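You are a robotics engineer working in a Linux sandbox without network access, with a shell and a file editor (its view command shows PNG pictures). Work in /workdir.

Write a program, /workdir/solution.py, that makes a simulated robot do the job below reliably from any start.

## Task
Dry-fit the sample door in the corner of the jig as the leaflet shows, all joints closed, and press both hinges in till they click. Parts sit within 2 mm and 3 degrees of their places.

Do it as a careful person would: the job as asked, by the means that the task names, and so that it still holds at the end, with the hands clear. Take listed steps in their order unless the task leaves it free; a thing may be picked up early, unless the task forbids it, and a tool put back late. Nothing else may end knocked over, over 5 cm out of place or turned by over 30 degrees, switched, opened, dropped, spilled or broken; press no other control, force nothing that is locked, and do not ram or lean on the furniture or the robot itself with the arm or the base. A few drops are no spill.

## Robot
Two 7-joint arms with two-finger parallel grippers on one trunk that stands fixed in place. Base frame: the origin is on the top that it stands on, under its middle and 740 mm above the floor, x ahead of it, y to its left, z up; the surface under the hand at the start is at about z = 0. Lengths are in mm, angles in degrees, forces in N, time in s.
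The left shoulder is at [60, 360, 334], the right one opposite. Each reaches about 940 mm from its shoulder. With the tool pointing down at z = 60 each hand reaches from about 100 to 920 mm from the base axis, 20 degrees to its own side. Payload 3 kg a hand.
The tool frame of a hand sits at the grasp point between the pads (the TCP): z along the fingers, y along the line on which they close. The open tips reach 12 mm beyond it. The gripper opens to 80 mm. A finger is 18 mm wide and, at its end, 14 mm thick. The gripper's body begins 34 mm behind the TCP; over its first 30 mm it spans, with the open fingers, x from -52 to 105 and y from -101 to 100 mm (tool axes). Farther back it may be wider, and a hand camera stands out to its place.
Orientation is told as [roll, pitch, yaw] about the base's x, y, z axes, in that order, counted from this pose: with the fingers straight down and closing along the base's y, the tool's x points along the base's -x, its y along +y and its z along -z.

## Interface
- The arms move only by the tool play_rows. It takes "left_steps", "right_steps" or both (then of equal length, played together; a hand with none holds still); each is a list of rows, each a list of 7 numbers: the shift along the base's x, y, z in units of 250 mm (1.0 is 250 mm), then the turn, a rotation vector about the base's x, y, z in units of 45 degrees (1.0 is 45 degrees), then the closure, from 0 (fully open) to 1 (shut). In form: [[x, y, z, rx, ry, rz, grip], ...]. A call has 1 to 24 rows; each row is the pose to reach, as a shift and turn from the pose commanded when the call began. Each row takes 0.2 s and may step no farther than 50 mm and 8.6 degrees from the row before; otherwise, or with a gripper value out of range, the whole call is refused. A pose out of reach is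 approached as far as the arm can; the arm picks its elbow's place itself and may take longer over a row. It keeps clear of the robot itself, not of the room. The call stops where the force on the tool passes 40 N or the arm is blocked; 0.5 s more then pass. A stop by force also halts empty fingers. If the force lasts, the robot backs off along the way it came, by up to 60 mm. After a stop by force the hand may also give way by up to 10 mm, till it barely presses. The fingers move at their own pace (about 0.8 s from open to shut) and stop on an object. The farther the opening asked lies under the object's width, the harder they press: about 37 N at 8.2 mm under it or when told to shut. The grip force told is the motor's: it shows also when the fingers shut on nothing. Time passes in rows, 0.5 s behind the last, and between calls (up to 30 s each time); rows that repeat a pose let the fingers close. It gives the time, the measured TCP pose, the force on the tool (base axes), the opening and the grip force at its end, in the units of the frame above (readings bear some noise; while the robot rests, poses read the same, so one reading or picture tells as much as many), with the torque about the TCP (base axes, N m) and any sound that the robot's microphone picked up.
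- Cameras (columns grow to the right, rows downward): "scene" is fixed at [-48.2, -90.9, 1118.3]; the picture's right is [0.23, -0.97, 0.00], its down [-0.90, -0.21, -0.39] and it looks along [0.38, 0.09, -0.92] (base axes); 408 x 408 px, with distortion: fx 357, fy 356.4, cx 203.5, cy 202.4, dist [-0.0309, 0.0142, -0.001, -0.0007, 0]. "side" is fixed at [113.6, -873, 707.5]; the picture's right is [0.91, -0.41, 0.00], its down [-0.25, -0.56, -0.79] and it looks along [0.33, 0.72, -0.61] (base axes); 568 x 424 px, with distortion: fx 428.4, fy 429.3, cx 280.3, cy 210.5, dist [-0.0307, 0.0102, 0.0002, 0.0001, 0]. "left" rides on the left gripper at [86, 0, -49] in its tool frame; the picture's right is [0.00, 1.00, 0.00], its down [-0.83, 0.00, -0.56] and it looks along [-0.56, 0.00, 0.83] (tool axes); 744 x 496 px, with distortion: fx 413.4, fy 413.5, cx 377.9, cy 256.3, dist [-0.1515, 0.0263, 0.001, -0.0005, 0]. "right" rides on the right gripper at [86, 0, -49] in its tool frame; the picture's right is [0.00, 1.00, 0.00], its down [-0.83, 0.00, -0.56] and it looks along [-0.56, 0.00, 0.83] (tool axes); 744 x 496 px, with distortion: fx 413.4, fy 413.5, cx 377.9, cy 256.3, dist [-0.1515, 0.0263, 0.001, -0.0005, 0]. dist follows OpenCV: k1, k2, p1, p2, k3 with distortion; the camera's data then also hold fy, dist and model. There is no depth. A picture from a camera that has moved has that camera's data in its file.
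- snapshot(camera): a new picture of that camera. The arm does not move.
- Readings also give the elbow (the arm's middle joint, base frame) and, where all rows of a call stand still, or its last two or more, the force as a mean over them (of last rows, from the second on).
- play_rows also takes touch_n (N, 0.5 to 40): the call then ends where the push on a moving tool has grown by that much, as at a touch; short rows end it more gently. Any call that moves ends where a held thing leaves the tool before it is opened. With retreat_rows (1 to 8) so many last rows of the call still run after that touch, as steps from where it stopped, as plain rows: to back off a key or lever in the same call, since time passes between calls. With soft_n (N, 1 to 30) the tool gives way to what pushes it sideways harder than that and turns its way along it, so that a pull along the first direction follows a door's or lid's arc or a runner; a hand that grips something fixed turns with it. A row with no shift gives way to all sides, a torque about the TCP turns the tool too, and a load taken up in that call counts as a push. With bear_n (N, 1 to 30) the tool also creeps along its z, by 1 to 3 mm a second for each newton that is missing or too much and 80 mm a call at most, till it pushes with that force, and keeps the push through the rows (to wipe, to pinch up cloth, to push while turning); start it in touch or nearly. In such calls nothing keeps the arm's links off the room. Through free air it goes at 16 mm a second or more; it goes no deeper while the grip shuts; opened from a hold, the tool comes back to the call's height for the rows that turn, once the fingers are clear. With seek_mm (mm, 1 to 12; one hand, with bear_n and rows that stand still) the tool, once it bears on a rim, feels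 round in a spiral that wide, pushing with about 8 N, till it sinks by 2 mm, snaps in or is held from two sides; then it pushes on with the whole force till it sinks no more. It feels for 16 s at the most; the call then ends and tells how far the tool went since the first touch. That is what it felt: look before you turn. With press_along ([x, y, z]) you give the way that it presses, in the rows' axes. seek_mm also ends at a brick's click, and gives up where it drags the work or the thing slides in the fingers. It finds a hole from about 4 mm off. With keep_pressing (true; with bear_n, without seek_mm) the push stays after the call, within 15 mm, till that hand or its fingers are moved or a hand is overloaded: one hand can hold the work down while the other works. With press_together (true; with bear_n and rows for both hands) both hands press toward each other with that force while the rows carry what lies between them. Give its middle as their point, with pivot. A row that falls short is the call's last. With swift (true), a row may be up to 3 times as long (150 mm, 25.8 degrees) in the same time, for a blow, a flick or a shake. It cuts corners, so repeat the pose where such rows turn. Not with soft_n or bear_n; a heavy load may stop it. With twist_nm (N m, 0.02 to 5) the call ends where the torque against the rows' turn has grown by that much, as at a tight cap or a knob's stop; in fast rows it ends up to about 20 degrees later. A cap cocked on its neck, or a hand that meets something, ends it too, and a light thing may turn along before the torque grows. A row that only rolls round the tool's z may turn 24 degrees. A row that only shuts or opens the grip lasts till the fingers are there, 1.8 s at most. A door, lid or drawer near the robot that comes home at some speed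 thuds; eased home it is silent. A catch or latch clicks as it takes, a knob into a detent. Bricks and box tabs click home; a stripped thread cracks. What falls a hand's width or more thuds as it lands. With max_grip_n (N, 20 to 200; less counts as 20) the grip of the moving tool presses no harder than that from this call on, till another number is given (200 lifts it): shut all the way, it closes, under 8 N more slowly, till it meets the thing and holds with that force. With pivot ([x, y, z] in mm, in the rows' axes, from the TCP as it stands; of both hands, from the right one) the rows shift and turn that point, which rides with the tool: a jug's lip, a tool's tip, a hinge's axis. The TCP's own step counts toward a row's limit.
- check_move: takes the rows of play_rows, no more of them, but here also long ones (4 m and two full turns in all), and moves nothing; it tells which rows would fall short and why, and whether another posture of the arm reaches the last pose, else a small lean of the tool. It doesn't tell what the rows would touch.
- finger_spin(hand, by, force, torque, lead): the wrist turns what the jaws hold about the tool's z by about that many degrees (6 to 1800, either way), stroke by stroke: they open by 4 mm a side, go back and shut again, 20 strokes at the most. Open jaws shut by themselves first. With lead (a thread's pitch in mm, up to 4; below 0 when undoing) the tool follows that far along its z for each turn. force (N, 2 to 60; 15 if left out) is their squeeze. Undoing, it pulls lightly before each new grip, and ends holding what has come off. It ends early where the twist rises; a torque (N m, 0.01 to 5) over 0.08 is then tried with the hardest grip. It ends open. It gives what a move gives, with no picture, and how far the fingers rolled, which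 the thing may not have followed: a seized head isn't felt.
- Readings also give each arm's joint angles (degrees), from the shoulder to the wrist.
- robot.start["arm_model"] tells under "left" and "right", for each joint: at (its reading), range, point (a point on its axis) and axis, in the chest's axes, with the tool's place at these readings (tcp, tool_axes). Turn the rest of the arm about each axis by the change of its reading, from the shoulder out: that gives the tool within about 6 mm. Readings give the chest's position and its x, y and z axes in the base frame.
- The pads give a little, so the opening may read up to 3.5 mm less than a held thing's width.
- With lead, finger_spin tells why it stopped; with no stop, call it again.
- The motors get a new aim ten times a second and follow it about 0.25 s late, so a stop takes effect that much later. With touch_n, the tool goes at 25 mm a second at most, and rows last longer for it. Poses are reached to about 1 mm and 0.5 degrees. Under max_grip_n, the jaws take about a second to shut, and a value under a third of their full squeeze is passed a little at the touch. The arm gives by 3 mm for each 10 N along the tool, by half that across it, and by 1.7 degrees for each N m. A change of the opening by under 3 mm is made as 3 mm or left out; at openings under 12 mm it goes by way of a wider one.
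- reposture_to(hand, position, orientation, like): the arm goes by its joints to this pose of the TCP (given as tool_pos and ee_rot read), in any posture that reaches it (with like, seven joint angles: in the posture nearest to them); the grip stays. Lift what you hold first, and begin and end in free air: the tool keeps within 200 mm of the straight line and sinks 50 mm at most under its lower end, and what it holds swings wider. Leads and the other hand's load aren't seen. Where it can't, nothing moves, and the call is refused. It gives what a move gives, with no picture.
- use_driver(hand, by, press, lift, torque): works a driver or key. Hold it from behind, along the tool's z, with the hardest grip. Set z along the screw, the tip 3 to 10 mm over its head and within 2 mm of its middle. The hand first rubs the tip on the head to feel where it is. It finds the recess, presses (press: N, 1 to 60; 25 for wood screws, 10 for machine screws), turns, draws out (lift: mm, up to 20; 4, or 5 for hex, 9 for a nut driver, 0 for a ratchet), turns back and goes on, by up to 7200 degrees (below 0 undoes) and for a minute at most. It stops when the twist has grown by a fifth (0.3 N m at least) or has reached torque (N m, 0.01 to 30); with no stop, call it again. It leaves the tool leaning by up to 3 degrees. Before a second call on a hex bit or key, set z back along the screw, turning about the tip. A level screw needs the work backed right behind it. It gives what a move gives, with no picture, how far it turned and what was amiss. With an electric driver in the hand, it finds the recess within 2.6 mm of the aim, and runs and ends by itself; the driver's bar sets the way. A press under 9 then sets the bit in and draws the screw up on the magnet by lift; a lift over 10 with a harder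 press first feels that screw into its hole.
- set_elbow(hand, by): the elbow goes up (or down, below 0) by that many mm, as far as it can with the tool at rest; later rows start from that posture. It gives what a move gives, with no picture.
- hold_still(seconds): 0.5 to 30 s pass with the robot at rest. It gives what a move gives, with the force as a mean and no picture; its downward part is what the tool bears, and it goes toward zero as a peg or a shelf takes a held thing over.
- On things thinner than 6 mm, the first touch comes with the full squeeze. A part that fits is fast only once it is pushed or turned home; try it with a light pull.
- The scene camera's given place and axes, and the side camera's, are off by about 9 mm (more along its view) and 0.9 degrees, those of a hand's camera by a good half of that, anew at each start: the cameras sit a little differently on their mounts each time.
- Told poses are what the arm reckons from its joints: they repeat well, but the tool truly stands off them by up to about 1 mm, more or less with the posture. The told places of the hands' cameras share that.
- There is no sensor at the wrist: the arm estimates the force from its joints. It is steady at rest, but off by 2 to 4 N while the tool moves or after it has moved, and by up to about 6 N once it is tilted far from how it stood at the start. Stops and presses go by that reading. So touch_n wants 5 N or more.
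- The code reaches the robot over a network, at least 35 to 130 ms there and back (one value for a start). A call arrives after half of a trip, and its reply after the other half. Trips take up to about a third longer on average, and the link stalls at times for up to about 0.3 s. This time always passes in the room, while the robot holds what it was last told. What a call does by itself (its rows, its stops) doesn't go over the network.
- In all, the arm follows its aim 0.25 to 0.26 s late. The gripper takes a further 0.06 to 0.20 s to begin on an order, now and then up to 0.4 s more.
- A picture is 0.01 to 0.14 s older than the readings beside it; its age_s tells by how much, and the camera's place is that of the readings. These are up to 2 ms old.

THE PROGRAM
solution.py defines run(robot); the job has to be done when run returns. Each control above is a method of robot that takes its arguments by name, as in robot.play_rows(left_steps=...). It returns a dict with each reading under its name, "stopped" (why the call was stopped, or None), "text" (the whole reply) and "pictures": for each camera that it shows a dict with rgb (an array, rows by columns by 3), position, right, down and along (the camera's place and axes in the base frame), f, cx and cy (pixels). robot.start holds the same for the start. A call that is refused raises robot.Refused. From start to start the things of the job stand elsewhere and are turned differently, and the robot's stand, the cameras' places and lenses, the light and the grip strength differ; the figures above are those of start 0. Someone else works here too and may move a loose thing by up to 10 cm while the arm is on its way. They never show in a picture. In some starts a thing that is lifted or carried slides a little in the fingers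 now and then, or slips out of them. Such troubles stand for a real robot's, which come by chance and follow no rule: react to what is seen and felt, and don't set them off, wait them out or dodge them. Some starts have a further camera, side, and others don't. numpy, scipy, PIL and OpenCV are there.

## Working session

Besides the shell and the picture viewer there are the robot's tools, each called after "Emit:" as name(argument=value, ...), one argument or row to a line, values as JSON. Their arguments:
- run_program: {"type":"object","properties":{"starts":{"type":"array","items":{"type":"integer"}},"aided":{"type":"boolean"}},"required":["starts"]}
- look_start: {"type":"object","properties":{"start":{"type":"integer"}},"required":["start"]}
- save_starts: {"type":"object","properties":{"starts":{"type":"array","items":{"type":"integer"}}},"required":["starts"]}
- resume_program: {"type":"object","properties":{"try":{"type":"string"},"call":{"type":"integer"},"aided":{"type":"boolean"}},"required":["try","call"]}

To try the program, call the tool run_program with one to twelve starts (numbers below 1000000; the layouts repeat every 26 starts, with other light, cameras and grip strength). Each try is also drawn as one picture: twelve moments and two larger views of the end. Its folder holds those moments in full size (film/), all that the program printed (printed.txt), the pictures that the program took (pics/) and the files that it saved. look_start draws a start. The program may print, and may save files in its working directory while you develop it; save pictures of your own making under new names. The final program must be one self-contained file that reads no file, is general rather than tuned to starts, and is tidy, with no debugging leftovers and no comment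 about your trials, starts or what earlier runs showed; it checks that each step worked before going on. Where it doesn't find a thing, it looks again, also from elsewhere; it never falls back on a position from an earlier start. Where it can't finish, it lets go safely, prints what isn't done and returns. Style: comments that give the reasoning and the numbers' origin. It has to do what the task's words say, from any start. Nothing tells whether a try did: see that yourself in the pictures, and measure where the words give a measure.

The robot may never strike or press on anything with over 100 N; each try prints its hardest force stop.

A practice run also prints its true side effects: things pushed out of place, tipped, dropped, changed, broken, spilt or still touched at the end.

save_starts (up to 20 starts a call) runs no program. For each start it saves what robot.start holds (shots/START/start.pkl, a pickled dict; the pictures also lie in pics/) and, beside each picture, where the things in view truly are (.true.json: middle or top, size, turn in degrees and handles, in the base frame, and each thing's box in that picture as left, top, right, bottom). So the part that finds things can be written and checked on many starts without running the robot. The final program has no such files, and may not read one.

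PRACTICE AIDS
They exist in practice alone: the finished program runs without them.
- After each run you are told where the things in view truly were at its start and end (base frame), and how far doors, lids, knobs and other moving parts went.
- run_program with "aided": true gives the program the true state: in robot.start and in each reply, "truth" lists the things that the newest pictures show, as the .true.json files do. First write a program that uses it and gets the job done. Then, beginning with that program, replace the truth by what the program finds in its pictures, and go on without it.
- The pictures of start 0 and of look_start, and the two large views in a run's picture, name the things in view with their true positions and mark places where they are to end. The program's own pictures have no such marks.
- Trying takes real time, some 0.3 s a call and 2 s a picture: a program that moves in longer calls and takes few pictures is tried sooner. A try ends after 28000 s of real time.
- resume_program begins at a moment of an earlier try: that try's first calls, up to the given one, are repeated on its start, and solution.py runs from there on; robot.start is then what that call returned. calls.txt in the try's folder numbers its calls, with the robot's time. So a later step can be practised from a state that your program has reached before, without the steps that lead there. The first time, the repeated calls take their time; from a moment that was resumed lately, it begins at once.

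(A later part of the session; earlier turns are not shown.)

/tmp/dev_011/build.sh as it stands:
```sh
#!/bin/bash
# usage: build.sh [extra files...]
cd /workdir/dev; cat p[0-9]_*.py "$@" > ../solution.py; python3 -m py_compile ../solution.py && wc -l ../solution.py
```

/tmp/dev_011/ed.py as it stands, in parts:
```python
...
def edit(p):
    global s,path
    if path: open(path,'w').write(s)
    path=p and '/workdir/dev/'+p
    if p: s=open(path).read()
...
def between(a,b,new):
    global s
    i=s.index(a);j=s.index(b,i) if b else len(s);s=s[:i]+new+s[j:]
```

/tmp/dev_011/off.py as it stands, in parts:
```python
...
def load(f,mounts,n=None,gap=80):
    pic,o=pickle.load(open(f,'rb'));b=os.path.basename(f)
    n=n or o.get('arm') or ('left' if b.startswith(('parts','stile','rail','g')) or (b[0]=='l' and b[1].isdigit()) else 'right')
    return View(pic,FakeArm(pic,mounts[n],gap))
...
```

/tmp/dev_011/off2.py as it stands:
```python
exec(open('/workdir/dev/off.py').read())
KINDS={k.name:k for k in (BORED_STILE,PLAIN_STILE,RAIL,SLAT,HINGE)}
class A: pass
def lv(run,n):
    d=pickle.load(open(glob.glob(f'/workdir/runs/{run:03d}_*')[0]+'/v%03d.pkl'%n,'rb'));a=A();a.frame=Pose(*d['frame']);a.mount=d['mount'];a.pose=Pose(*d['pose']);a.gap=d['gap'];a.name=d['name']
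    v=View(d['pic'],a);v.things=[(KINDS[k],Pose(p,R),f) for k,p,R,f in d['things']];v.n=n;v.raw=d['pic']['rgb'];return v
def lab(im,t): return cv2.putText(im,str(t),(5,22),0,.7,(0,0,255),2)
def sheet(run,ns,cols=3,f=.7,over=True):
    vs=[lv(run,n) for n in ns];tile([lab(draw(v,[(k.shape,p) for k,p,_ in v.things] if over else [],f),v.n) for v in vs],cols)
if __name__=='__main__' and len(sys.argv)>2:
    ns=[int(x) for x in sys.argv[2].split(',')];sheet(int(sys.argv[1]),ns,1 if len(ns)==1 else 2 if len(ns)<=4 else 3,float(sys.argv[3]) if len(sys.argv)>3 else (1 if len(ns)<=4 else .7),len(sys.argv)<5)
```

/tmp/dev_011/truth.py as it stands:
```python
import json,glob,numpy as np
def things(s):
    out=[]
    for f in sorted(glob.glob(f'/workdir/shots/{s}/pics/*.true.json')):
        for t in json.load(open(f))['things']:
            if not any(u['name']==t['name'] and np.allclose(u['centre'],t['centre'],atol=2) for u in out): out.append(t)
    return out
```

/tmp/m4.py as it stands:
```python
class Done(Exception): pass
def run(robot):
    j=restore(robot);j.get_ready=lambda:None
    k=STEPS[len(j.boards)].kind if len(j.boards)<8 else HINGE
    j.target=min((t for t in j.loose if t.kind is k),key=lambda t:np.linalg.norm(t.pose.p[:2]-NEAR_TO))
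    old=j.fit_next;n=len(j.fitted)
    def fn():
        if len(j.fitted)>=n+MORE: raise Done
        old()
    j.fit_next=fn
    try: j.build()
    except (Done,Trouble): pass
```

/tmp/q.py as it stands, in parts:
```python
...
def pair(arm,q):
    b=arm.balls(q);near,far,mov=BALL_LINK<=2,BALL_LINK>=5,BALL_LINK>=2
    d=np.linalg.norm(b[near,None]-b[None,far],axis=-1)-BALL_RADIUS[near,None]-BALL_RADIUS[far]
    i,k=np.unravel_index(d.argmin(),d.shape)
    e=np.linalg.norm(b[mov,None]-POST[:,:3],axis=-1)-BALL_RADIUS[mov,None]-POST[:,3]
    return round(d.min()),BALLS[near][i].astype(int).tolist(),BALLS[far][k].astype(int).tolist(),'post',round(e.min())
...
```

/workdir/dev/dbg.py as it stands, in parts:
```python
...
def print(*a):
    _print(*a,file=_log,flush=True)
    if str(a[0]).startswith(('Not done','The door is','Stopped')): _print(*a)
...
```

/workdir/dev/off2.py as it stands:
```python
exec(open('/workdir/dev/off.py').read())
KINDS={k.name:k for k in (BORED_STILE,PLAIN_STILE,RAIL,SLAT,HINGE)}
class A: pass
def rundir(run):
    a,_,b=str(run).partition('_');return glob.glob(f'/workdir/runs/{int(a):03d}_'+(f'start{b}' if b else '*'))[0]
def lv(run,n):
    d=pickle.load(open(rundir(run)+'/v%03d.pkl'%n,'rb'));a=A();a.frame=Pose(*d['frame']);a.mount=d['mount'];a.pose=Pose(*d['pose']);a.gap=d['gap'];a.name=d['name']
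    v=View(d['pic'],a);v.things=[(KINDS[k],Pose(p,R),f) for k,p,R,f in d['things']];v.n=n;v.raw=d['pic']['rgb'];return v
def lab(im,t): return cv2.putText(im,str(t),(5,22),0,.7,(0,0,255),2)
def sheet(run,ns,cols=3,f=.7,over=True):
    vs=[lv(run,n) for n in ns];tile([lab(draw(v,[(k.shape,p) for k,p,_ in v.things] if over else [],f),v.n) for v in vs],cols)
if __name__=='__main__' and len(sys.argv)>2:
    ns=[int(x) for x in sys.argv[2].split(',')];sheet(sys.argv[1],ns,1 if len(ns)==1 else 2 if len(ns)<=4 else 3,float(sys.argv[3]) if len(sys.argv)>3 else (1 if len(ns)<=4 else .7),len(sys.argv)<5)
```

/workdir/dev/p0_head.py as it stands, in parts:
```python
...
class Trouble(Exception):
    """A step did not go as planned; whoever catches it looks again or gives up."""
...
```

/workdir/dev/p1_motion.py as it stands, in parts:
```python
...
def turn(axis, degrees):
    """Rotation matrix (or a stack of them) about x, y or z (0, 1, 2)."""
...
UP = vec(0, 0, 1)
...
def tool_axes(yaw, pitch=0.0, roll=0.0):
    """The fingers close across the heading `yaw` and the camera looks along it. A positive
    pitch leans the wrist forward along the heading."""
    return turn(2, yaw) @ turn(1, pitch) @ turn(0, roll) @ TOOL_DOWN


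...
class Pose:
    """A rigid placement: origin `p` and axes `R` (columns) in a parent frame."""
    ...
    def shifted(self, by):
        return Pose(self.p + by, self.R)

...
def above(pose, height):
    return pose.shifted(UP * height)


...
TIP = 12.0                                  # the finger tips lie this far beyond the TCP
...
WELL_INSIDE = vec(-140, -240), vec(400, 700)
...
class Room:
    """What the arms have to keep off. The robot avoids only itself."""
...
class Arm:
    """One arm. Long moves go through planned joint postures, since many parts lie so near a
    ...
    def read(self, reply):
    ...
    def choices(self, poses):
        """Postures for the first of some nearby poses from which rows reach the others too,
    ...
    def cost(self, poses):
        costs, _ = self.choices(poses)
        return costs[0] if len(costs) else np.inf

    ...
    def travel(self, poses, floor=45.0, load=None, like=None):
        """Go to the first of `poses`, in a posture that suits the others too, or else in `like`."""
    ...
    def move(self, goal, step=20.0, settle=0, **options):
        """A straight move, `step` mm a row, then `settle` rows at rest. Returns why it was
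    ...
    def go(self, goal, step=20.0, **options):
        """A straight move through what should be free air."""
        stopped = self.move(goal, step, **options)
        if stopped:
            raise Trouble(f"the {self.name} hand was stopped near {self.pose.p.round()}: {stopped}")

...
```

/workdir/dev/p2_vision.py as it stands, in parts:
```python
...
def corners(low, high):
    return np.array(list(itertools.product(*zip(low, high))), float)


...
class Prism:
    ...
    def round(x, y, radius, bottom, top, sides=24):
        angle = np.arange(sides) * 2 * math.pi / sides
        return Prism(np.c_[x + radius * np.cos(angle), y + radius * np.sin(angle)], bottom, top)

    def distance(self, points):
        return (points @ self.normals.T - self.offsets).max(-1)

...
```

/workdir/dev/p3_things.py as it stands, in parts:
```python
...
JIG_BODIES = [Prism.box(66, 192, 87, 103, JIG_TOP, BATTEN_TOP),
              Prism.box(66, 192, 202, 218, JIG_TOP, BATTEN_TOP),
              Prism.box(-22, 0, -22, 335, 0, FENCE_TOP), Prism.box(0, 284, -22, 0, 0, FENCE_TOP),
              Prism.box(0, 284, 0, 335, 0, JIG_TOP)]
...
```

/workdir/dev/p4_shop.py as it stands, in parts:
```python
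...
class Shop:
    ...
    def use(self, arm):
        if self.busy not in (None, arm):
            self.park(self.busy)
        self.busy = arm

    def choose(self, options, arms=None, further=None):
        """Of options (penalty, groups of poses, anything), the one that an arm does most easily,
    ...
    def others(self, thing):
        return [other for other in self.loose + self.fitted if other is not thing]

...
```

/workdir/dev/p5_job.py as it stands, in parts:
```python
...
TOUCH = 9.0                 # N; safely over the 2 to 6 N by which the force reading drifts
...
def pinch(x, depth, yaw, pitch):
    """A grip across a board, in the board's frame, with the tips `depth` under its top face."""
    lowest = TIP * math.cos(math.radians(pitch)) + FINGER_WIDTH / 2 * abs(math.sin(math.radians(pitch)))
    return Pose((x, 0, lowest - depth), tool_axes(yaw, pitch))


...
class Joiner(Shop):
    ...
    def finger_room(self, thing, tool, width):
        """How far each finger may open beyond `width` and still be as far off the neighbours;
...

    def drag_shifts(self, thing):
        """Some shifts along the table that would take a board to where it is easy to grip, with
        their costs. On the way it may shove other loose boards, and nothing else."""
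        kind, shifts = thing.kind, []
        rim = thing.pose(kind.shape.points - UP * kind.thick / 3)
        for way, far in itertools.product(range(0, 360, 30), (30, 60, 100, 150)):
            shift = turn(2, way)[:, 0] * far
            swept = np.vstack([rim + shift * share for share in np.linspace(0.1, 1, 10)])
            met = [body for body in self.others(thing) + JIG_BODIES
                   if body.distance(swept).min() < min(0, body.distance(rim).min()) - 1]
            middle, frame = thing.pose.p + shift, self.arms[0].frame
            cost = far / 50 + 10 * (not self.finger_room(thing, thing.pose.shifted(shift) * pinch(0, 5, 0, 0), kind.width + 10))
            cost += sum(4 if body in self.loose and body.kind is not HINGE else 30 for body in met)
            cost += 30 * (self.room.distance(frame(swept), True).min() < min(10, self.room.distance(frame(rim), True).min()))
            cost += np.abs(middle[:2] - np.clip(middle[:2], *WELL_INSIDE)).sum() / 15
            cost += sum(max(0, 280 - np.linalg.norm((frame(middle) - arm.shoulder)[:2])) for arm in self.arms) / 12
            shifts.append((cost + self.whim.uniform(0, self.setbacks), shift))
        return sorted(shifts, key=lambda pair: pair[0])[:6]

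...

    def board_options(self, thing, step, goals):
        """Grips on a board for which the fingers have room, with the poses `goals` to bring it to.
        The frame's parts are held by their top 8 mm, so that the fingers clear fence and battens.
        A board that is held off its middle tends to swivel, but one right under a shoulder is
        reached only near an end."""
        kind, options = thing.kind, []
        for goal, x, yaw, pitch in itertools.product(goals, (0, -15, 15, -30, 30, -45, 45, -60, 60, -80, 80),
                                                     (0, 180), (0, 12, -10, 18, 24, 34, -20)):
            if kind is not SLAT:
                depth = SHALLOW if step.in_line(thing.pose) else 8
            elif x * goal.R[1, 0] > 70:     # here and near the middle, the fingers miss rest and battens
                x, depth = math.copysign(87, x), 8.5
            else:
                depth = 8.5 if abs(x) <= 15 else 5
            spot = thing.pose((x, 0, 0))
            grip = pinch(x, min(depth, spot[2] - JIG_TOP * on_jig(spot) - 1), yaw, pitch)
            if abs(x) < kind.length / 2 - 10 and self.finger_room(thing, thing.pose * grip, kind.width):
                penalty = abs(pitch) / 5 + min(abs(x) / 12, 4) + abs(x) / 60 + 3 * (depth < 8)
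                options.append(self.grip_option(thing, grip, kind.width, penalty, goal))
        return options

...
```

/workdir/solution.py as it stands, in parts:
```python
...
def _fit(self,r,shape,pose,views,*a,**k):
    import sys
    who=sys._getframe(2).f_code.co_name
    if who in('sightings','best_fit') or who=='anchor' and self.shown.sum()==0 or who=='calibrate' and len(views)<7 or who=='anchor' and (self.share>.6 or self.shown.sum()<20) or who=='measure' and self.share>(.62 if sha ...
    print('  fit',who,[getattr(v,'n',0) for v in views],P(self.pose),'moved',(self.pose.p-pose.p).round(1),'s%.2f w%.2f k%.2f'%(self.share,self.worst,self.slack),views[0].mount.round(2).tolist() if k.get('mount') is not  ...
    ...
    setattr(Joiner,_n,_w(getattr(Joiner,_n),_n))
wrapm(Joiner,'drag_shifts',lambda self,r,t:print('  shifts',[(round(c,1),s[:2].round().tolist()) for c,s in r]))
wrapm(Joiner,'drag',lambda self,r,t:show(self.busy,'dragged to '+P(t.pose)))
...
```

```bash
cd /workdir; cut -c1-200 runs/027_start119/log.txt
```

```text
  TROUBLE no arm reaches there
  side not seen -1
 groove rail [ 259.4 -165.8   19. ] y89.0 t0.0 False
t597 second rail offset [130.87, -442.34, -12.0] yaw 88.95  t0.0
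  fit locate [3] [ 27.9 153.2  31. ] y90.0 t0.0 moved [-0.6  0.7  0. ] s1.00 w1.00 k0.88 
  fit locate [3] [127.9  28.9  31. ] y-179.9 t0.0 moved [-0.6  0.4  0. ] s0.86 w0.67 k1.09 
  fit locate [3] [ 68.6 152.3  24.6] y90.1 t0.0 moved [ 0.  -0.1  0. ] s0.40 w1.00 k63.25 
  fit locate [3] [108.8 152.6  24.6] y90.0 t0.0 moved [0.  0.2 0. ] s0.50 w1.00 k63.25 
  fit locate [3] [148.9 152.8  24.6] y90.1 t0.0 moved [-0.   0.4  0. ] s0.50 w1.00 k63.25 
  fit locate [3] [188.3 153.8  24.6] y90.3 t0.0 moved [-0.8  1.4  0. ] s1.00 w1.00 k0.80 
t601 REVIEW (-0.6 0.7 0.0) (-0.6 0.4 0.1) (0.0 -0.1 0.1) (0.0 0.2 -0.0) (-0.0 0.4 0.1) (-0.8 1.4 0.3)
  TROUBLE no arm reaches there
  side not seen -1
 groove rail [ 259.2 -165.9   19. ] y88.9 t0.0 False
t606 second rail offset [130.73, -442.37, -12.0] yaw 88.91  t0.0
 > lay
  TROUBLE no arm reaches there
 > drag
  shifts [(np.float64(7.5), [-130.0, -75.0]), (np.float64(11.0), [-87.0, 50.0]), (np.float64(12.6), [-0.0, -100.0]), (np.float64(13.0), [-50.0, -87.0]), (np.float64(13.0), [0.0, 30.0]), (np.float64(13
  TROUBLE no arm reaches there
  TROUBLE no arm reaches there
  side not seen -1
 groove rail [ 259.3 -165.3   19. ] y89.0 t0.0 False
t615 second rail offset [130.84, -441.82, -12.0] yaw 88.99  t0.0
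  fit locate [8] [ 28.6 152.8  31. ] y90.0 t0.0 moved [0.1 0.3 0. ] s1.00 w1.00 k0.71 
  fit locate [8] [128.3  28.7  31. ] y180.0 t0.0 moved [-0.2  0.2  0. ] s0.90 w0.75 k0.62 
  fit locate [8] [ 68.6 151.6  24.6] y90.1 t0.0 moved [ 0.  -0.8  0. ] s0.40 w1.00 k63.25 
  fit locate [8] [108.8 151.8  24.6] y90.1 t0.0 moved [ 0.  -0.6  0. ] s0.50 w1.00 k63.25 
  fit locate [8] [148.9 152.1  24.6] y90.1 t0.0 moved [ 0.  -0.3  0. ] s0.50 w1.00 k63.25 
  fit locate [8] [188.6 153.2  24.6] y90.2 t0.0 moved [-0.5  0.8  0. ] s1.00 w1.00 k0.91 
t619 REVIEW (0.1 0.3 0.0) (-0.2 0.2 -0.0) (0.0 -0.8 0.1) (0.0 -0.6 0.1) (0.0 -0.3 0.1) (-0.5 0.8 0.2)
  TROUBLE no arm reaches there
  side not seen -1
 groove rail [ 259.1 -165.8   19. ] y88.9 t0.0 False
t628 second rail offset [130.59, -442.35, -12.0] yaw 88.88  t0.0
 > lay
  TROUBLE no arm reaches there
 > drag
  shifts [(np.float64(8.5), [-130.0, -75.0]), (np.float64(11.1), [-87.0, 50.0]), (np.float64(12.7), [-0.0, -100.0]), (np.float64(13.0), [0.0, 30.0]), (np.float64(13.1), [-50.0, -87.0]), (np.float64(13
  TROUBLE no arm reaches there
  TROUBLE no arm reaches there
  side not seen -1
 groove rail [ 259.1 -165.    19. ] y89.0 t0.0 False
t639 second rail offset [130.62, -441.47, -12.0] yaw 89.03  t0.0
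  OTHER POSTURE l [-2, 0, 10, 145, 32, 60, 29] [-22, 0, 30, 145, 32, 60, 29]
  fit locate [13] [ 28.1 153.3  31. ] y89.8 t0.0 moved [-0.4  0.8  0. ] s1.00 w1.00 k0.79 
  fit locate [13] [128.  29.  31.] y179.9 t0.0 moved [-0.5  0.5  0. ] s0.99 w0.97 k0.47 
  fit locate [13] [ 68.6 152.6  24.6] y90.1 t0.0 moved [-0.   0.2  0. ] s0.40 w1.00 k63.25 
  fit locate [13] [108.8 152.6  24.6] y89.7 t0.0 moved [0.  0.2 0. ] s0.50 w1.00 k63.25 
  fit locate [13] [148.9 152.8  24.6] y90.0 t0.0 moved [0.  0.4 0. ] s0.50 w1.00 k63.25 
  fit locate [13] [188.3 153.7  24.6] y90.2 t0.0 moved [-0.7  1.3  0. ] s1.00 w1.00 k0.80 
t644 REVIEW (-0.4 0.8 -0.2) (-0.5 0.5 -0.1) (-0.0 0.2 0.1) (0.0 0.2 -0.3) (0.0 0.4 -0.0) (-0.7 1.3 0.2)
  TROUBLE no arm reaches there
  side not seen -1
 groove rail [ 259.2 -165.6   19. ] y88.9 t0.0 False
t648 second rail offset [130.72, -442.08, -12.0] yaw 88.91  t0.0
 > lay
  TROUBLE no arm reaches there
 > drag
  shifts [(np.float64(8.0), [-130.0, -75.0]), (np.float64(12.7), [-87.0, 50.0]), (np.float64(13.3), [-0.0, -100.0]), (np.float64(13.4), [0.0, 30.0]), (np.float64(13.6), [0.0, 60.0]), (np.float64(13.7)
  TROUBLE no arm reaches there
  TROUBLE no arm reaches there
  side not seen -1
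 groove rail [ 258.9 -165.6   19. ] y89.0 t0.0 False
t658 second rail offset [130.38, -442.09, -12.0] yaw 89.01  t0.0
  fit locate [18] [ 28.6 152.7  31. ] y90.1 t0.0 moved [0.1 0.2 0. ] s1.00 w1.00 k0.72 
  fit locate [18] [128.5  28.5  31. ] y-180.0 t0.0 moved [-0.  0.  0.] s0.85 w0.64 k0.61 
  fit locate [18] [ 68.6 151.7  24.6] y90.1 t0.0 moved [ 0.  -0.7  0. ] s0.40 w1.00 k63.25 
  fit locate [18] [108.7 151.8  24.6] y90.0 t0.0 moved [-0.  -0.6  0. ] s0.50 w1.00 k63.25 
  fit locate [18] [148.9 152.1  24.6] y90.1 t0.0 moved [ 0.  -0.3  0. ] s0.50 w1.00 k63.25 
  fit locate [18] [188.6 153.2  24.6] y90.2 t0.0 moved [-0.5  0.8  0. ] s1.00 w1.00 k0.91 
t662 REVIEW (0.1 0.2 0.1) (-0.0 0.0 0.0) (0.0 -0.7 0.1) (-0.0 -0.6 -0.0) (0.0 -0.3 0.1) (-0.5 0.8 0.2)
  TROUBLE no arm reaches there
  side not seen -1
 groove rail [ 259.  -165.6   19. ] y88.9 t0.0 False
t670 second rail offset [130.46, -442.12, -12.0] yaw 88.88  t0.0
 > lay
  TROUBLE no arm reaches there
 > drag
  shifts [(np.float64(9.7), [-130.0, -75.0]), (np.float64(11.2), [-87.0, 50.0]), (np.float64(13.2), [-50.0, -87.0]), (np.float64(13.2), [0.0, 60.0]), (np.float64(13.9), [-75.0, -130.0]), (np.float64(1
  TROUBLE no arm reaches there
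  TROUBLE no arm reaches there
  side not seen -1
 groove rail [ 259.5 -166.1   19. ] y88.9 t0.0 False
t678 second rail offset [131.04, -442.65, -12.0] yaw 88.94  t0.0
  fit locate [23] [ 28.1 153.2  31. ] y90.0 t0.0 moved [-0.4  0.7  0. ] s1.00 w1.00 k0.86 
  fit locate [23] [127.8  29.   31. ] y180.0 t0.0 moved [-0.7  0.5  0. ] s0.83 w0.61 k1.08 
  fit locate [23] [ 68.6 152.4  24.6] y90.0 t0.0 moved [ 0. -0.  0.] s0.40 w1.00 k63.25 
  fit locate [23] [108.7 152.5  24.6] y90.0 t0.0 moved [-0.   0.1  0. ] s0.50 w1.00 k63.25 
  fit locate [23] [148.9 152.8  24.6] y90.1 t0.0 moved [-0.   0.4  0. ] s0.50 w1.00 k63.25 
  fit locate [23] [188.3 153.8  24.6] y90.3 t0.0 moved [-0.8  1.4  0. ] s1.00 w1.00 k0.80 
t682 REVIEW (-0.4 0.7 -0.0) (-0.7 0.5 -0.0) (0.0 -0.0 0.0) (-0.0 0.1 0.0) (-0.0 0.4 0.1) (-0.8 1.4 0.3)
  TROUBLE no arm reaches there
  side not seen -1
 groove rail [ 259.4 -165.2   19. ] y89.0 t0.0 False
t686 second rail offset [130.86, -441.73, -12.0] yaw 88.97  t0.0
 > lay
  TROUBLE no arm reaches there
 > drag
  shifts [(np.float64(8.1), [-130.0, -75.0]), (np.float64(11.4), [-87.0, 50.0]), (np.float64(12.7), [-0.0, -100.0]), (np.float64(14.1), [-50.0, -87.0]), (np.float64(14.5), [-0.0, -150.0]), (np.float64
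  TROUBLE no arm reaches there
  TROUBLE no arm reaches there
  side not seen -1
 groove rail [ 258.8 -165.    19. ] y89.1 t0.0 False
t695 second rail offset [130.33, -441.46, -12.0] yaw 89.07  t0.0
  fit locate [28] [ 28.1 153.   31. ] y89.9 t0.0 moved [-0.4  0.5  0. ] s1.00 w1.00 k0.85 
  fit locate [28] [128.   28.5  31. ] y179.9 t0.0 moved [-0.5  0.   0. ] s1.00 w1.00 k0.48 
  fit locate [28] [ 68.6 152.4  24.6] y90.2 t0.0 moved [ 0. -0.  0.] s0.40 w1.00 k63.25 
  fit locate [28] [107.4 152.6  24.6] y90.0 t0.0 moved [-1.3  0.2  0. ] s1.00 w1.00 k0.87 
  fit locate [28] [148.8 152.3  24.6] y90.0 t0.0 moved [-0.1 -0.1  0. ] s1.00 w1.00 k0.92 
  fit locate [28] [188.4 153.3  24.6] y90.3 t0.0 moved [-0.7  0.9  0. ] s1.00 w1.00 k0.82 
t698 REVIEW (-0.4 0.5 -0.1) (-0.5 0.0 -0.1) (0.0 -0.0 0.2) (-1.3 0.2 -0.0) (-0.1 -0.1 0.0) (-0.7 0.9 0.3)
  TROUBLE no arm reaches there
  side not seen -1
 groove rail [ 259.1 -165.4   19. ] y89.0 t0.0 False
t703 second rail offset [130.61, -441.9, -12.0] yaw 88.95  t0.0
 > lay
  TROUBLE no arm reaches there
 > drag
  shifts [(np.float64(8.1), [-130.0, -75.0]), (np.float64(13.2), [0.0, 30.0]), (np.float64(13.3), [-75.0, -130.0]), (np.float64(13.4), [-87.0, 50.0]), (np.float64(14.4), [-50.0, -87.0]), (np.float64(1
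  TROUBLE no arm reaches there
  TROUBLE no arm reaches there
  side not seen -1
 groove rail [ 259.  -165.8   19. ] y88.9 t0.0 False
t717 second rail offset [130.55, -442.27, -12.0] yaw 88.85  t0.0
  fit locate [33] [ 28.8 152.8  31. ] y90.1 t0.0 moved [0.3 0.3 0. ] s1.00 w1.00 k0.71 
  fit locate [33] [128.6  28.7  31. ] y-179.9 t0.0 moved [0.1 0.2 0. ] s0.86 w0.67 k0.60 
  fit locate [33] [ 68.6 151.7  24.6] y90.3 t0.0 moved [ 0.  -0.7  0. ] s0.35 w1.00 k63.25 
  fit locate [33] [108.7 152.   24.6] y89.9 t0.0 moved [-0.  -0.4  0. ] s0.50 w1.00 k63.25 
  fit locate [33] [148.9 152.2  24.6] y90.2 t0.0 moved [ 0.  -0.2  0. ] s0.50 w1.00 k63.25 
  fit locate [33] [188.8 153.3  24.6] y90.2 t0.0 moved [-0.3  0.9  0. ] s1.00 w1.00 k0.91 
t730 REVIEW (0.3 0.3 0.1) (0.1 0.2 0.1) (0.0 -0.7 0.3) (-0.0 -0.4 -0.1) (0.0 -0.2 0.2) (-0.3 0.9 0.2)
  TROUBLE no arm reaches there
  side not seen -1
 groove rail [ 259.5 -166.    19. ] y88.8 t0.0 False
t738 second rail offset [131.04, -442.52, -12.0] yaw 88.83  t0.0
 > lay
  TROUBLE no arm reaches there
 > drag
  shifts [(np.float64(10.1), [-130.0, -75.0]), (np.float64(13.7), [-0.0, -100.0]), (np.float64(13.8), [-75.0, -130.0]), (np.float64(14.9), [0.0, 60.0]), (np.float64(15.5), [-30.0, 52.0]), (np.float64(
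  TROUBLE no arm reaches there
  TROUBLE no arm reaches there
  side not seen -1
  REFUSED l [-39, 4, 33, 163, -14, 71, 32] [-84, 22, 74, 167, -25, 74, 65] own 5 room 52 it found no way there; nothing moved
 groove rail [ 259.7 -165.9   19. ] y88.9 t0.0 False
t753 second rail offset [131.15, -442.41, -12.0] yaw 88.89  t0.0
  fit locate [38] [ 28.2 152.7  31. ] y90.2 t0.0 moved [-0.3  0.2  0. ] s1.00 w1.00 k0.77 
  fit locate [38] [128.4  28.6  31. ] y180.0 t0.0 moved [-0.1  0.1  0. ] s0.84 w0.61 k0.46 
  fit locate [38] [ 68.6 151.8  24.6] y90.0 t0.0 moved [ 0.  -0.6  0. ] s0.40 w1.00 k63.25 
  fit locate [38] [108.7 152.   24.6] y90.0 t0.0 moved [-0.  -0.4  0. ] s0.50 w1.00 k63.25 
  fit locate [38] [148.9 152.3  24.6] y90.1 t0.0 moved [ 0.  -0.1  0. ] s0.50 w1.00 k63.25 
  fit locate [38] [188.4 153.2  24.6] y90.3 t0.0 moved [-0.7  0.8  0. ] s1.00 w1.00 k0.84 
t766 REVIEW (-0.3 0.2 0.2) (-0.1 0.1 -0.0) (0.0 -0.6 0.0) (-0.0 -0.4 -0.0) (0.0 -0.1 0.1) (-0.7 0.8 0.3)
  TROUBLE no arm reaches there
  side not seen -1
 groove rail [ 258.9 -165.7   19. ] y88.9 t0.0 False
t772 second rail offset [130.43, -442.18, -12.0] yaw 88.88  t0.0
 > lay
  TROUBLE no arm reaches there
 > drag
  shifts [(np.float64(7.5), [-130.0, -75.0]), (np.float64(14.4), [0.0, 30.0]), (np.float64(15.6), [50.0, -87.0]), (np.float64(15.9), [-15.0, 26.0]), (np.float64(16.0), [30.0, 0.0]), (np.float64(16.5),
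  TROUBLE no arm reaches there
  TROUBLE no arm reaches there
  side not seen -1
 groove rail [ 259.3 -166.1   19. ] y88.8 t0.0 False
t786 second rail offset [130.76, -442.56, -12.0] yaw 88.83  t0.0
  fit locate [43] [ 29.2 153.4  31. ] y90.0 t0.0 moved [0.7 0.9 0. ] s1.00 w1.00 k0.90 
  fit locate [43] [128.6  29.5  31. ] y179.9 t0.0 moved [0.1 1.  0. ] s0.90 w0.75 k0.49 
  fit locate [43] [ 68.6 152.1  24.6] y90.1 t0.0 moved [-0.  -0.3  0. ] s0.40 w1.00 k63.25 
  fit locate [43] [108.8 152.2  24.6] y90.1 t0.0 moved [ 0.  -0.2  0. ] s0.50 w1.00 k63.25 
  fit locate [43] [148.9 152.7  24.6] y90.2 t0.0 moved [-0.   0.3  0. ] s0.50 w1.00 k63.25 
  fit locate [43] [189.1 153.6  24.6] y90.2 t0.0 moved [0.1 1.2 0. ] s1.00 w1.00 k0.84 
t788 REVIEW (0.7 0.9 0.0) (0.1 1.0 -0.1) (-0.0 -0.3 0.1) (0.0 -0.2 0.1) (-0.0 0.3 0.2) (0.1 1.2 0.2)
  TROUBLE no arm reaches there
  side not seen -1
 groove rail [ 259.3 -166.    19. ] y88.8 t0.0 False
t794 second rail offset [130.8, -442.47, -12.0] yaw 88.79  t0.0
 > lay
  TROUBLE no arm reaches there
 > drag
  shifts [(np.float64(10.9), [-130.0, -75.0]), (np.float64(14.4), [-52.0, 30.0]), (np.float64(16.2), [0.0, 30.0]), (np.float64(16.9), [-75.0, -130.0]), (np.float64(17.0), [30.0, -52.0]), (np.float64(1
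  TROUBLE no arm reaches there
  TROUBLE no arm reaches there
  side not seen -1
 groove rail [ 259.2 -165.1   19. ] y89.0 t0.0 False
t804 second rail offset [130.73, -441.64, -12.0] yaw 89.00  t0.0
  fit locate [48] [ 28.1 153.5  31. ] y89.8 t0.0 moved [-0.4  1.   0. ] s1.00 w1.00 k0.81 
  fit locate [48] [127.9  29.4  31. ] y180.0 t0.0 moved [-0.6  0.9  0. ] s1.00 w1.00 k0.45 
  fit locate [48] [ 68.6 152.4  24.6] y90.0 t0.0 moved [-0. -0.  0.] s0.40 w1.00 k63.25 
  fit locate [48] [108.8 152.5  24.6] y89.9 t0.0 moved [0.  0.1 0. ] s0.50 w1.00 k63.25 
  fit locate [48] [148.9 152.6  24.6] y90.0 t0.0 moved [-0.   0.2  0. ] s0.50 w1.00 k63.25 
  fit locate [48] [188.2 153.6  24.6] y90.2 t0.0 moved [-0.8  1.2  0. ] s1.00 w1.00 k0.96 
t807 REVIEW (-0.4 1.0 -0.2) (-0.6 0.9 -0.0) (-0.0 -0.0 -0.0) (0.0 0.1 -0.1) (-0.0 0.2 -0.0) (-0.8 1.2 0.2)
  TROUBLE no arm reaches there
  side not seen -1
 groove rail [ 258.9 -165.5   19. ] y89.0 t0.0 False
t813 second rail offset [130.44, -441.97, -12.0] yaw 88.97  t0.0
 > lay
  TROUBLE no arm reaches there
 > drag
  shifts [(np.float64(10.6), [-130.0, -75.0]), (np.float64(13.8), [-0.0, -100.0]), (np.float64(14.0), [-0.0, -150.0]), (np.float64(15.5), [-26.0, 15.0]), (np.float64(15.7), [15.0, 26.0]), (np.float64(
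  TROUBLE no arm reaches there
  TROUBLE no arm reaches there
  side not seen -1
 groove rail [ 259.7 -166.    19. ] y88.9 t0.0 False
t822 second rail offset [131.24, -442.53, -12.0] yaw 88.91  t0.0
  fit locate [53] [ 27.8 153.2  31. ] y89.9 t0.0 moved [-0.7  0.7  0. ] s1.00 w1.00 k0.89 
  fit locate [53] [127.9  28.9  31. ] y-179.9 t0.0 moved [-0.6  0.4  0. ] s0.85 w0.64 k1.08 
  fit locate [53] [ 68.6 152.4  24.6] y90.0 t0.0 moved [-0.  0.  0.] s0.40 w1.00 k63.25 
  fit locate [53] [108.7 152.7  24.6] y90.0 t0.0 moved [-0.   0.3  0. ] s0.50 w1.00 k63.25 
  fit locate [53] [148.9 152.9  24.6] y90.1 t0.0 moved [-0.   0.5  0. ] s0.50 w1.00 k63.25 
  fit locate [53] [188.3 153.8  24.6] y90.3 t0.0 moved [-0.8  1.4  0. ] s1.00 w1.00 k0.82 
t826 REVIEW (-0.7 0.7 -0.1) (-0.6 0.4 0.1) (-0.0 0.0 -0.0) (-0.0 0.3 0.0) (-0.0 0.5 0.1) (-0.8 1.4 0.3)
  TROUBLE no arm reaches there
  side not seen -1
 groove rail [ 259.5 -165.9   19. ] y88.9 t0.0 False
t834 second rail offset [131.0, -442.41, -12.0] yaw 88.90  t0.0
 > lay
  TROUBLE no arm reaches there
 > drag
  shifts [(np.float64(13.2), [-50.0, -87.0]), (np.float64(13.9), [-130.0, -75.0]), (np.float64(14.9), [0.0, 60.0]), (np.float64(15.0), [30.0, -52.0]), (np.float64(16.0), [26.0, 15.0]), (np.float64(16.
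  TROUBLE no arm reaches there
  TROUBLE no arm reaches there
  side not seen -1
 groove rail [ 259.2 -165.2   19. ] y89.0 t0.0 False
t844 second rail offset [130.7, -441.66, -12.0] yaw 89.04  t0.0
  fit locate [58] [ 28. 153.  31.] y90.0 t0.0 moved [-0.5  0.5  0. ] s1.00 w1.00 k0.87 
  fit locate [58] [127.7  28.8  31. ] y179.9 t0.0 moved [-0.8  0.3  0. ] s0.85 w0.64 k1.09 
  fit locate [58] [ 68.6 152.2  24.6] y90.1 t0.0 moved [ 0.  -0.2  0. ] s0.40 w1.00 k63.25 
  fit locate [58] [108.7 152.5  24.6] y90.0 t0.0 moved [-0.   0.1  0. ] s0.50 w1.00 k63.25 
  fit locate [58] [148.9 152.8  24.6] y90.1 t0.0 moved [-0.   0.4  0. ] s0.50 w1.00 k63.25 
  fit locate [58] [188.1 153.7  24.6] y90.3 t0.0 moved [-1.   1.3  0. ] s1.00 w1.00 k0.82 
t848 REVIEW (-0.5 0.5 0.0) (-0.8 0.3 -0.1) (0.0 -0.2 0.1) (-0.0 0.1 0.0) (-0.0 0.4 0.1) (-1.0 1.3 0.3)
  TROUBLE no arm reaches there
  side not seen -1
 groove rail [ 259.3 -166.2   19. ] y88.9 t0.0 False
t860 second rail offset [130.83, -442.73, -12.0] yaw 88.86  t0.0
 > lay
  TROUBLE no arm reaches there
 > drag
  shifts [(np.float64(13.1), [-87.0, 50.0]), (np.float64(13.4), [-0.0, -100.0]), (np.float64(15.4), [26.0, -15.0]), (np.float64(15.4), [-130.0, -75.0]), (np.float64(15.7), [30.0, 0.0]), (np.float64(17
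  TROUBLE no arm reaches there
  TROUBLE no arm reaches there
  side not seen -1
  best measure [62] [ 260.4 -165.2   19. ] y88.8 t0.0 moved [1.2 1.3 0. ] s0.92 w0.50 k0.60
 groove rail [ 259.1 -166.5   19. ] y88.8 t0.0 False
t877 second rail offset [130.63, -442.99, -12.0] yaw 88.77  t0.0
  fit locate [63] [ 28.4 153.8  31. ] y89.8 t0.0 moved [-0.1  1.3  0. ] s1.00 w1.00 k0.87 
  fit locate [63] [128.1  29.8  31. ] y180.0 t0.0 moved [-0.4  1.3  0. ] s0.99 w0.93 k0.45 
  fit locate [63] [ 68.6 152.6  24.6] y89.9 t0.0 moved [0.  0.2 0. ] s0.40 w1.00 k63.25 
  fit locate [63] [108.8 152.7  24.6] y90.0 t0.0 moved [0.  0.3 0. ] s0.50 w1.00 k63.25 
  fit locate [63] [148.9 152.8  24.6] y90.0 t0.0 moved [0.  0.4 0. ] s0.50 w1.00 k63.25 
  fit locate [63] [188.3 153.9  24.6] y90.2 t0.0 moved [-0.7  1.5  0. ] s1.00 w1.00 k0.96 
t885 REVIEW (-0.1 1.3 -0.2) (-0.4 1.3 -0.0) (0.0 0.2 -0.1) (0.0 0.3 -0.0) (0.0 0.4 -0.0) (-0.7 1.5 0.2)
  TROUBLE no arm reaches there
  side not seen -1
 groove rail [ 259.4 -166.1   19. ] y89.1 t0.0 False
t892 second rail offset [130.85, -442.56, -12.0] yaw 89.06  t0.0
 > lay
  TROUBLE no arm reaches there
 > drag
  shifts [(np.float64(14.2), [-130.0, -75.0]), (np.float64(16.8), [30.0, -52.0]), (np.float64(17.5), [-0.0, -100.0]), (np.float64(18.2), [50.0, -87.0]), (np.float64(18.9), [15.0, 26.0]), (np.float64(1
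  TROUBLE no arm reaches there
```

```bash
cd /workdir; sed -i "s/if who in('sightings','best_fit') or/if who in('sightings','best_fit','locate') or/" dev/dbg.py; sed -i "s/(round(c,1),s\[:2\]/(round(float(c),1),s[:2]/" dev/dbg.py; cat dev/drylib.py | head -70
```

```text
exec(open('/workdir/dev/off2.py').read());exec(open('/workdir/dev/truth.py').read())
S=int(sys.argv[1]);V=len(sys.argv)>2
st=pickle.load(open(f'/workdir/shots/{S}/start.pkl','rb'))
T0=things(S);leaf=[t for t in T0 if t['name']=='leaflet'][0]
(sc,jig),=Plan([View(st['pictures']['scene'])],(-50,-1000),(900,1000),4.).search(JIG,Pose.flat(0,0,0,0),180+np.arange(-30,31,3),1)
if sc<.25: jig=Pose.flat(leaf['centre'][0]-142,leaf['centre'][1]+159,0,180)
jig=Pose.flat(round(jig.p[0]/50)*50,round((jig.p[1]-10)/50)*50+10,0,180)
jig=Pose.flat(jig.p[0],{5:160,8:260,18:160}.get(S,jig.p[1]),0,180)
if S==18: jig.p[0]=500
class R:
    class Refused(Exception): pass
    def __init__(s): s.start=st;s.o={k:v for k,v in st.items() if k!='pictures'};s.o.update(stopped=None,text='');s.t=0;s.width=0
    def put(s,a,pose,q):
        r,p,y=Rotation.from_matrix(pose.R@TOOL_DOWN).as_euler('xyz',degrees=True)
        s.o=dict(s.o);s.o.update({a.name+'_tool_pos':pose.p,a.name+'_ee_rot':[r,p,y],a.name+'_joint angles':q,'text':''});return s.o
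    def reposture_to(s,hand,position,orientation,like):
        a=s.arms[hand];s.t+=1.7;return s.put(a,a.tool_at(np.array(like)),like)
    def play_rows(s,**k):
        n=[x for x in k if x.endswith('_steps')][0];a=s.arms[n[:-6]];rows=k[n];s.t+=.7+.2*len(rows)
        r=np.array(rows[-1]);base=a.frame*a.aim;goal=Pose(base.p+r[:3]*250,Rotation.from_rotvec(r[3:6]*45,degrees=True).as_matrix()@base.R)
        q=a.postures(a.frame.inverse()*goal);q=q[((q>a.low)&(q<a.high)).all(1)]
        if not len(q): print('   !! no posture for row',a.name,goal.p,sys._getframe(3).f_code.co_name);q=a.joints[None]
        q=q[np.abs(q-a.joints).max(1).argmin()]
        if np.abs(q-a.joints).max()>60 and abs(q[1])>5: print('   !! jump',a.name,goal.p,[sys._getframe(k).f_code.co_name for k in (3,4,5)],a.joints.round(),q.round())
        o=s.put(a,goal,q);o[a.name+'_finger_gap']=max(80*(1-r[6]),s.width)
        if sys._getframe(3).f_code.co_name=='press_in': a.clicked=True
        return o
class FF:
    share=worst=1;worth=1.25;slack=.3;hits=shown=np.ones(30)
    def __init__(s,shape,pose,*a,**k): s.pose=pose
class VV:
    def __init__(s,a): s.arm=a;s.told=a.pose
    def warmth(s,p): return np.zeros(len(p))
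Fit=FF;Shop.snap=lambda self,a:VV(a);Shop.find_jig=lambda self:jig;Shop.jig_in=lambda *a:Pose.flat(0,0,0,0)
def fl(self):
    self.look(corners((-50,-110,0),(-170,420,240))[[0,2,5,7]],[vec(x,155,380) for x in (130,60,200)])
    c=Pose.flat(*leaf['centre'][:2],0,leaf['yaw']);self.mark_room(jig,jig.inverse()*c*Pose.flat(0,-96.5,0,0),213)
Shop.find_leaflet=fl
def sv(self,height=380):
    n=0
    for x,y in SURVEY:
        try: self.look_down(patch(vec(x,y,0),120,220),height);n+=1
        except Trouble: print('   !! no survey view',x,y)
    K={'bored stile':BORED_STILE,'plain stile':PLAIN_STILE,'door rail':RAIL,'beaded slat':SLAT,'cup hinge':HINGE};self.loose=[]
    for t in T0:
        k=K.get(t['name'])
        if k is HINGE:
            rest=HINGE.rests[0 if t['tilt']>100 else 1 if t['tilt']<20 else 2];p=Pose.flat(0,0,0,t['yaw'])*rest;p=p.shifted((t['centre']-p((0,.8,30)))*(1,1,0))
        elif k: p=Pose.flat(*t['centre'][:2],t['foot_top_z'][1],t['yaw'])
        if k: self.loose.append(Thing(k,jig.inverse()*p))
Shop.survey=sv
Shop.shows_groove=lambda self,t,side:side==-1
co=Joiner.close_on
def co2(self,arm,thing,tool,width,opening): self.robot.width=width-.5;co(self,arm,thing,tool,width,opening)
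Joiner.close_on=co2
lg=Joiner.let_go
def lg2(self,*a): lg(self,*a);self.robot.width=0
Joiner.let_go=lg2
ch=Shop.choose;log=[]
def ch2(self,options,arms=None,further=None):
    who=sys._getframe(1).f_code.co_name
    if who=='take': who=sys._getframe(2).f_code.co_name
    try: arm,o=ch(self,options,arms,further)
    except Trouble: log.append(who+':NONE');raise
    c=o[0]+sum(arm.cost(p) for p in o[1])
    if who not in('look','calibrate') or c>9: log.append('%s:%s%.0f'%(who[:3],arm.name[0],c))
    return arm,o
Shop.choose=ch2
_g=Arm.glide
def g2(self,*a):
```

```bash
cd /workdir; cat > /tmp/reach.py <<'E'
import sys
sys.argv=['x','15']
exec(open('/workdir/dev/off2.py').read().split("if __name__")[0])
st=pickle.load(open('/workdir/shots/0/start.pkl','rb'))
class R:
    start=st
room=Room();L,Rr=Arm(R,'left',room),Arm(R,'right',room);L.other,Rr.other=Rr,L
for a in (L,Rr):
    c,q=a.choices([Pose((330,600*a.side,400),tool_axes(40*a.side))]);a.parked=a.joints=q[0]
for pt in ((190,375),(190,310),(190,440),(160,360),(220,360),(130,480)):
  for a in (L,Rr):
    res=[]
    for h in range(0,360,30):
      for pitch in (0,20,40,55,-20,-40):
        for roll in (0,25,-25):
            ax=tool_axes(h,pitch,roll)
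            tips=corners((-9,-14,TIP),(9,14,TIP))@ax.T
            p=Pose((*pt,19-tips[:,2].min()),ax)
            c1=a.cost([p]);c2=a.cost([above(p,30),p]) if np.isfinite(c1) else np.inf;c3=a.cost([above(p,75),p]) if np.isfinite(c2) else np.inf
            if np.isfinite(c1): res.append((round(c1),h,pitch,roll,round(min(c2,99)),round(min(c3,99))))
    print(pt,a.name,len(res),sorted(res)[:6])
E
python3 /tmp/reach.py
```

```text
(190, 375) left 10 [(5, 30, 55, 25, 5, 6), (5, 330, 55, -25, 5, 5), (10, 0, 55, -25, 10, 11), (10, 30, 55, 0, 10, 11), (11, 0, 55, 0, 11, 11), (14, 0, 55, 25, 14, 15)]
(190, 375) right 0 []
(190, 310) left 17 [(2, 0, 55, 25, 3, 3), (2, 300, 55, -25, 2, 2), (4, 330, 55, -25, 4, 5), (5, 0, 55, 0, 5, 7), (5, 330, 55, 0, 5, 6), (6, 30, 55, 25, 6, 6)]
(190, 310) right 5 [(11, 0, 55, 25, 11, 12), (11, 300, 55, -25, 11, 11), (17, 330, 55, -25, 17, 17), (17, 330, 55, 0, 17, 17), (18, 0, 55, 0, 18, 18)]
(190, 440) left 31 [(1, 0, 55, -25, 1, 1), (1, 30, 55, 0, 1, 2), (1, 60, 55, 25, 1, 1), (2, 0, 55, 0, 2, 3), (2, 30, 55, -25, 2, 2), (2, 30, 55, 25, 2, 2)]
(190, 440) right 0 []
(160, 360) left 0 []
(160, 360) right 0 []
(220, 360) left 43 [(1, 0, 55, -25, 1, 1), (1, 0, 55, 0, 1, 1), (1, 0, 55, 25, 1, 2), (1, 30, 55, 0, 1, 3), (1, 30, 55, 25, 1, 1), (1, 60, 55, 25, 1, 2)]
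(220, 360) right 13 [(4, 210, -20, -25, 4, 4), (4, 330, 55, 0, 4, 4), (5, 0, 55, 25, 5, 5), (8, 300, 55, -25, 8, 8), (11, 150, -20, 0, 12, 99), (11, 180, -20, -25, 11, 11)]
(130, 480) left 19 [(2, 30, 55, -25, 2, 2), (2, 90, 55, 25, 2, 2), (6, 60, 55, -25, 6, 7), (6, 60, 55, 0, 6, 7), (6, 60, 55, 25, 6, 8), (7, 30, 55, 0, 7, 8)]
(130, 480) right 0 []
```

```bash
cd /workdir; cat > /tmp/e1.py <<'E'
exec(open('/workdir/dev/ed.py').read())
edit('p5_job.py')
between("    def drag_shifts(self","    def board_options(",'''    def drag_cost(self, thing, shift):
        """How poor a shift along the table is as a way to make a board easy to grip. It should meet
        nothing, and end with room at its sides, well inside the table and away from the shoulders."""
        kind, frame = thing.kind, self.arms[0].frame
        rim, goal = thing.pose(kind.shape.points - UP * kind.thick / 3), thing.pose.shifted(shift)
        swept = np.vstack([rim + shift * share for share in np.linspace(0.1, 1, 10)])
        cost = np.linalg.norm(shift) / 50 + 10 * (not self.finger_room(thing, goal * pinch(0, 5, 0, 0), kind.width + 10))
        for body in self.others(thing) + JIG_BODIES:
            if body.distance(swept).min() < min(0, body.distance(rim).min()) - 1:
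                cost += 8 if body in self.loose else 30
        before, during = (self.room.distance(frame(points), True).min() for points in (rim, swept))
        cost += 30 * (during < min(10, before)) + np.abs(goal.p[:2] - np.clip(goal.p[:2], *WELL_INSIDE)).sum() / 30
        return cost + sum(max(0, 260 - np.linalg.norm((frame(goal.p) - arm.shoulder)[:2])) for arm in self.arms) / 10

    def drag(self, thing):
        """Where there is no room to grip a board, the shut fingers bear on its top with some 15 N
        and slide it out. The stroke is brisk: on a slow one they creep over the paint."""
        shifts = [turn(2, way)[:, 0] * far for way in range(0, 360, 30) for far in (30, 60, 100, 150)]
        shifts = sorted(((self.drag_cost(thing, shift), shift) for shift in shifts), key=lambda pair: pair[0])[:16]
        options = []
        for x, heading, pitch in itertools.product((0, -0.2, 0.2, -0.4, 0.4), range(0, 360, 30), (0, 20, 40, 55)):
            start = thing.pose * pinch(x * thing.kind.length, 0, heading, pitch)
            if any(np.isfinite(arm.cost([start])) for arm in self.arms):
                options += [(cost + abs(x) * 12 + pitch / 15,
                             [[above(start, 30), start, start.shifted(shift), above(start.shifted(shift), 30)]])
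                            for cost, shift in shifts]
        arm, (_, (poses,)) = self.choose(options)
        _, start, end, _ = poses
        self.use(arm)
        arm.travel(poses)
        arm.closure = 1.0
        arm.go(above(start, 12), settle=3)
        if not arm.move(above(start, -12), 1.5, touch_n=TOUCH):
            raise Trouble(f"the {thing.kind.name} is not under the fingers")
        arm.move(above(arm.aim, -4), 2)
        arm.move(arm.aim.shifted(end.p - start.p), 20)
        thing.pose = thing.pose.shifted((arm.pose.p - start.p) * (1, 1, 0))
        arm.go(above(arm.aim, 34), 20)

''')
edit(None)
E
python3 /tmp/e1.py; sed -i "/drag_shifts/d" dev/dbg.py; sed -i 's/    try: j.build()/    global PATIENCE;PATIENCE=5\n    try: j.build()/' /tmp/m4.py; dev/build.sh dbg.py /tmp/state.py /tmp/m4.py
```

```text
2061 ../solution.py
```

Emit:
resume_program(
  try="022_start119",
  call=377,
)

```text
start 119: the program ran to its end; ended at 703 s after 76 calls; force stops 0; side effects: none; picture: runs/028_start119/film.png
truly, at the start (base frame, mm): bored stile middle [285.0, 297.0, 10.0], turned 6.0 degrees; door rail middle [163.0, 508.0, 10.0], turned 5.0 degrees; door rail middle [403.0, 485.0, 10.0], turned 0.0 degrees; plain stile middle [372.0, 395.0, 10.0], turned -2.0 degrees; beaded slat middle [203.0, -269.0, 15.0], turned -105.0 degrees; beaded slat middle [270.0, -290.0, 15.0], turned -106.0 degrees; beaded slat middle [338.0, -307.0, 15.0], turned -105.0 degrees; beaded slat middle [405.0, -328.0, 15.0], turned -106.0 degrees; cup hinge middle [531.0, -369.0, 9.0], turned -107.0 degrees; cup hinge middle [527.0, -258.0, 9.0], turned -58.0 degrees; leaflet middle [594.0, 53.0, 133.0], turned -90.0 degrees; line laser switch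 middle [865.0, 90.0, 273.0], turned to -0.0 degrees (shut 0.0, open 50.0); line laser middle [870.0, 85.0, 211.0], turned -90.0 degrees; moisture meter power button middle [845.0, -20.0, 191.0], slid to -0.0 (shut 0.0, open 3.0); moisture meter middle [876.0, -20.0, 174.0], turned 0.0 degrees; palm sander switch middle [849.0, -367.0, 223.0], turned to -0.0 degrees (shut 0.0, open 50.0)
truly, at the end (base frame, mm): bored stile middle [422.0, 57.0, 22.0], turned -90.0 degrees; door rail middle [322.0, -67.0, 22.0], turned -180.0 degrees; door rail middle [322.0, 181.0, 22.0], turned 0.0 degrees; plain stile middle [372.0, 395.0, 10.0], turned -2.0 degrees; beaded slat middle [262.0, 56.0, 21.0], turned 90.0 degrees; beaded slat middle [302.0, 57.0, 21.0], turned 90.0 degrees; beaded slat middle [343.0, 58.0, 21.0], turned -90.0 degrees; beaded slat middle [383.0, 58.0, 21.0], turned -90.0 degrees; cup hinge middle [531.0, -369.0, 9.0], turned -107.0 degrees; cup hinge middle [527.0, -258.0, 9.0], turned -58.0 degrees; leaflet middle [594.0, 53.0, 133.0], turned -90.0 degrees; leg mount middle [337.0, -602.0, 28.0], turned 0.0 degrees; leg mount middle [337.0, -522.0, 28.0], turned 0.0 degrees; leg mount middle [223.0, -602.0, 28.0], turned 0.0 degrees; leg mount middle [223.0, -522.0, 28.0], turned 0.0 degrees; drilled board middle [280.0, -562.0, 10.0], turned -90.0 degrees
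truly, parts that move: line laser switch turns from 0 (shut) to 50 (open) degrees: -0 at the start, -0 to -0 on the way, -0 at the end; moisture meter power button slides from 0 (shut) to 3 (open) mm: -0 at the start, -0 to -0 on the way, -0 at the end; palm sander switch turns from 0 (shut) to 50 (open) degrees: -0 at the start, -0 to -0 on the way, -0 at the end
```

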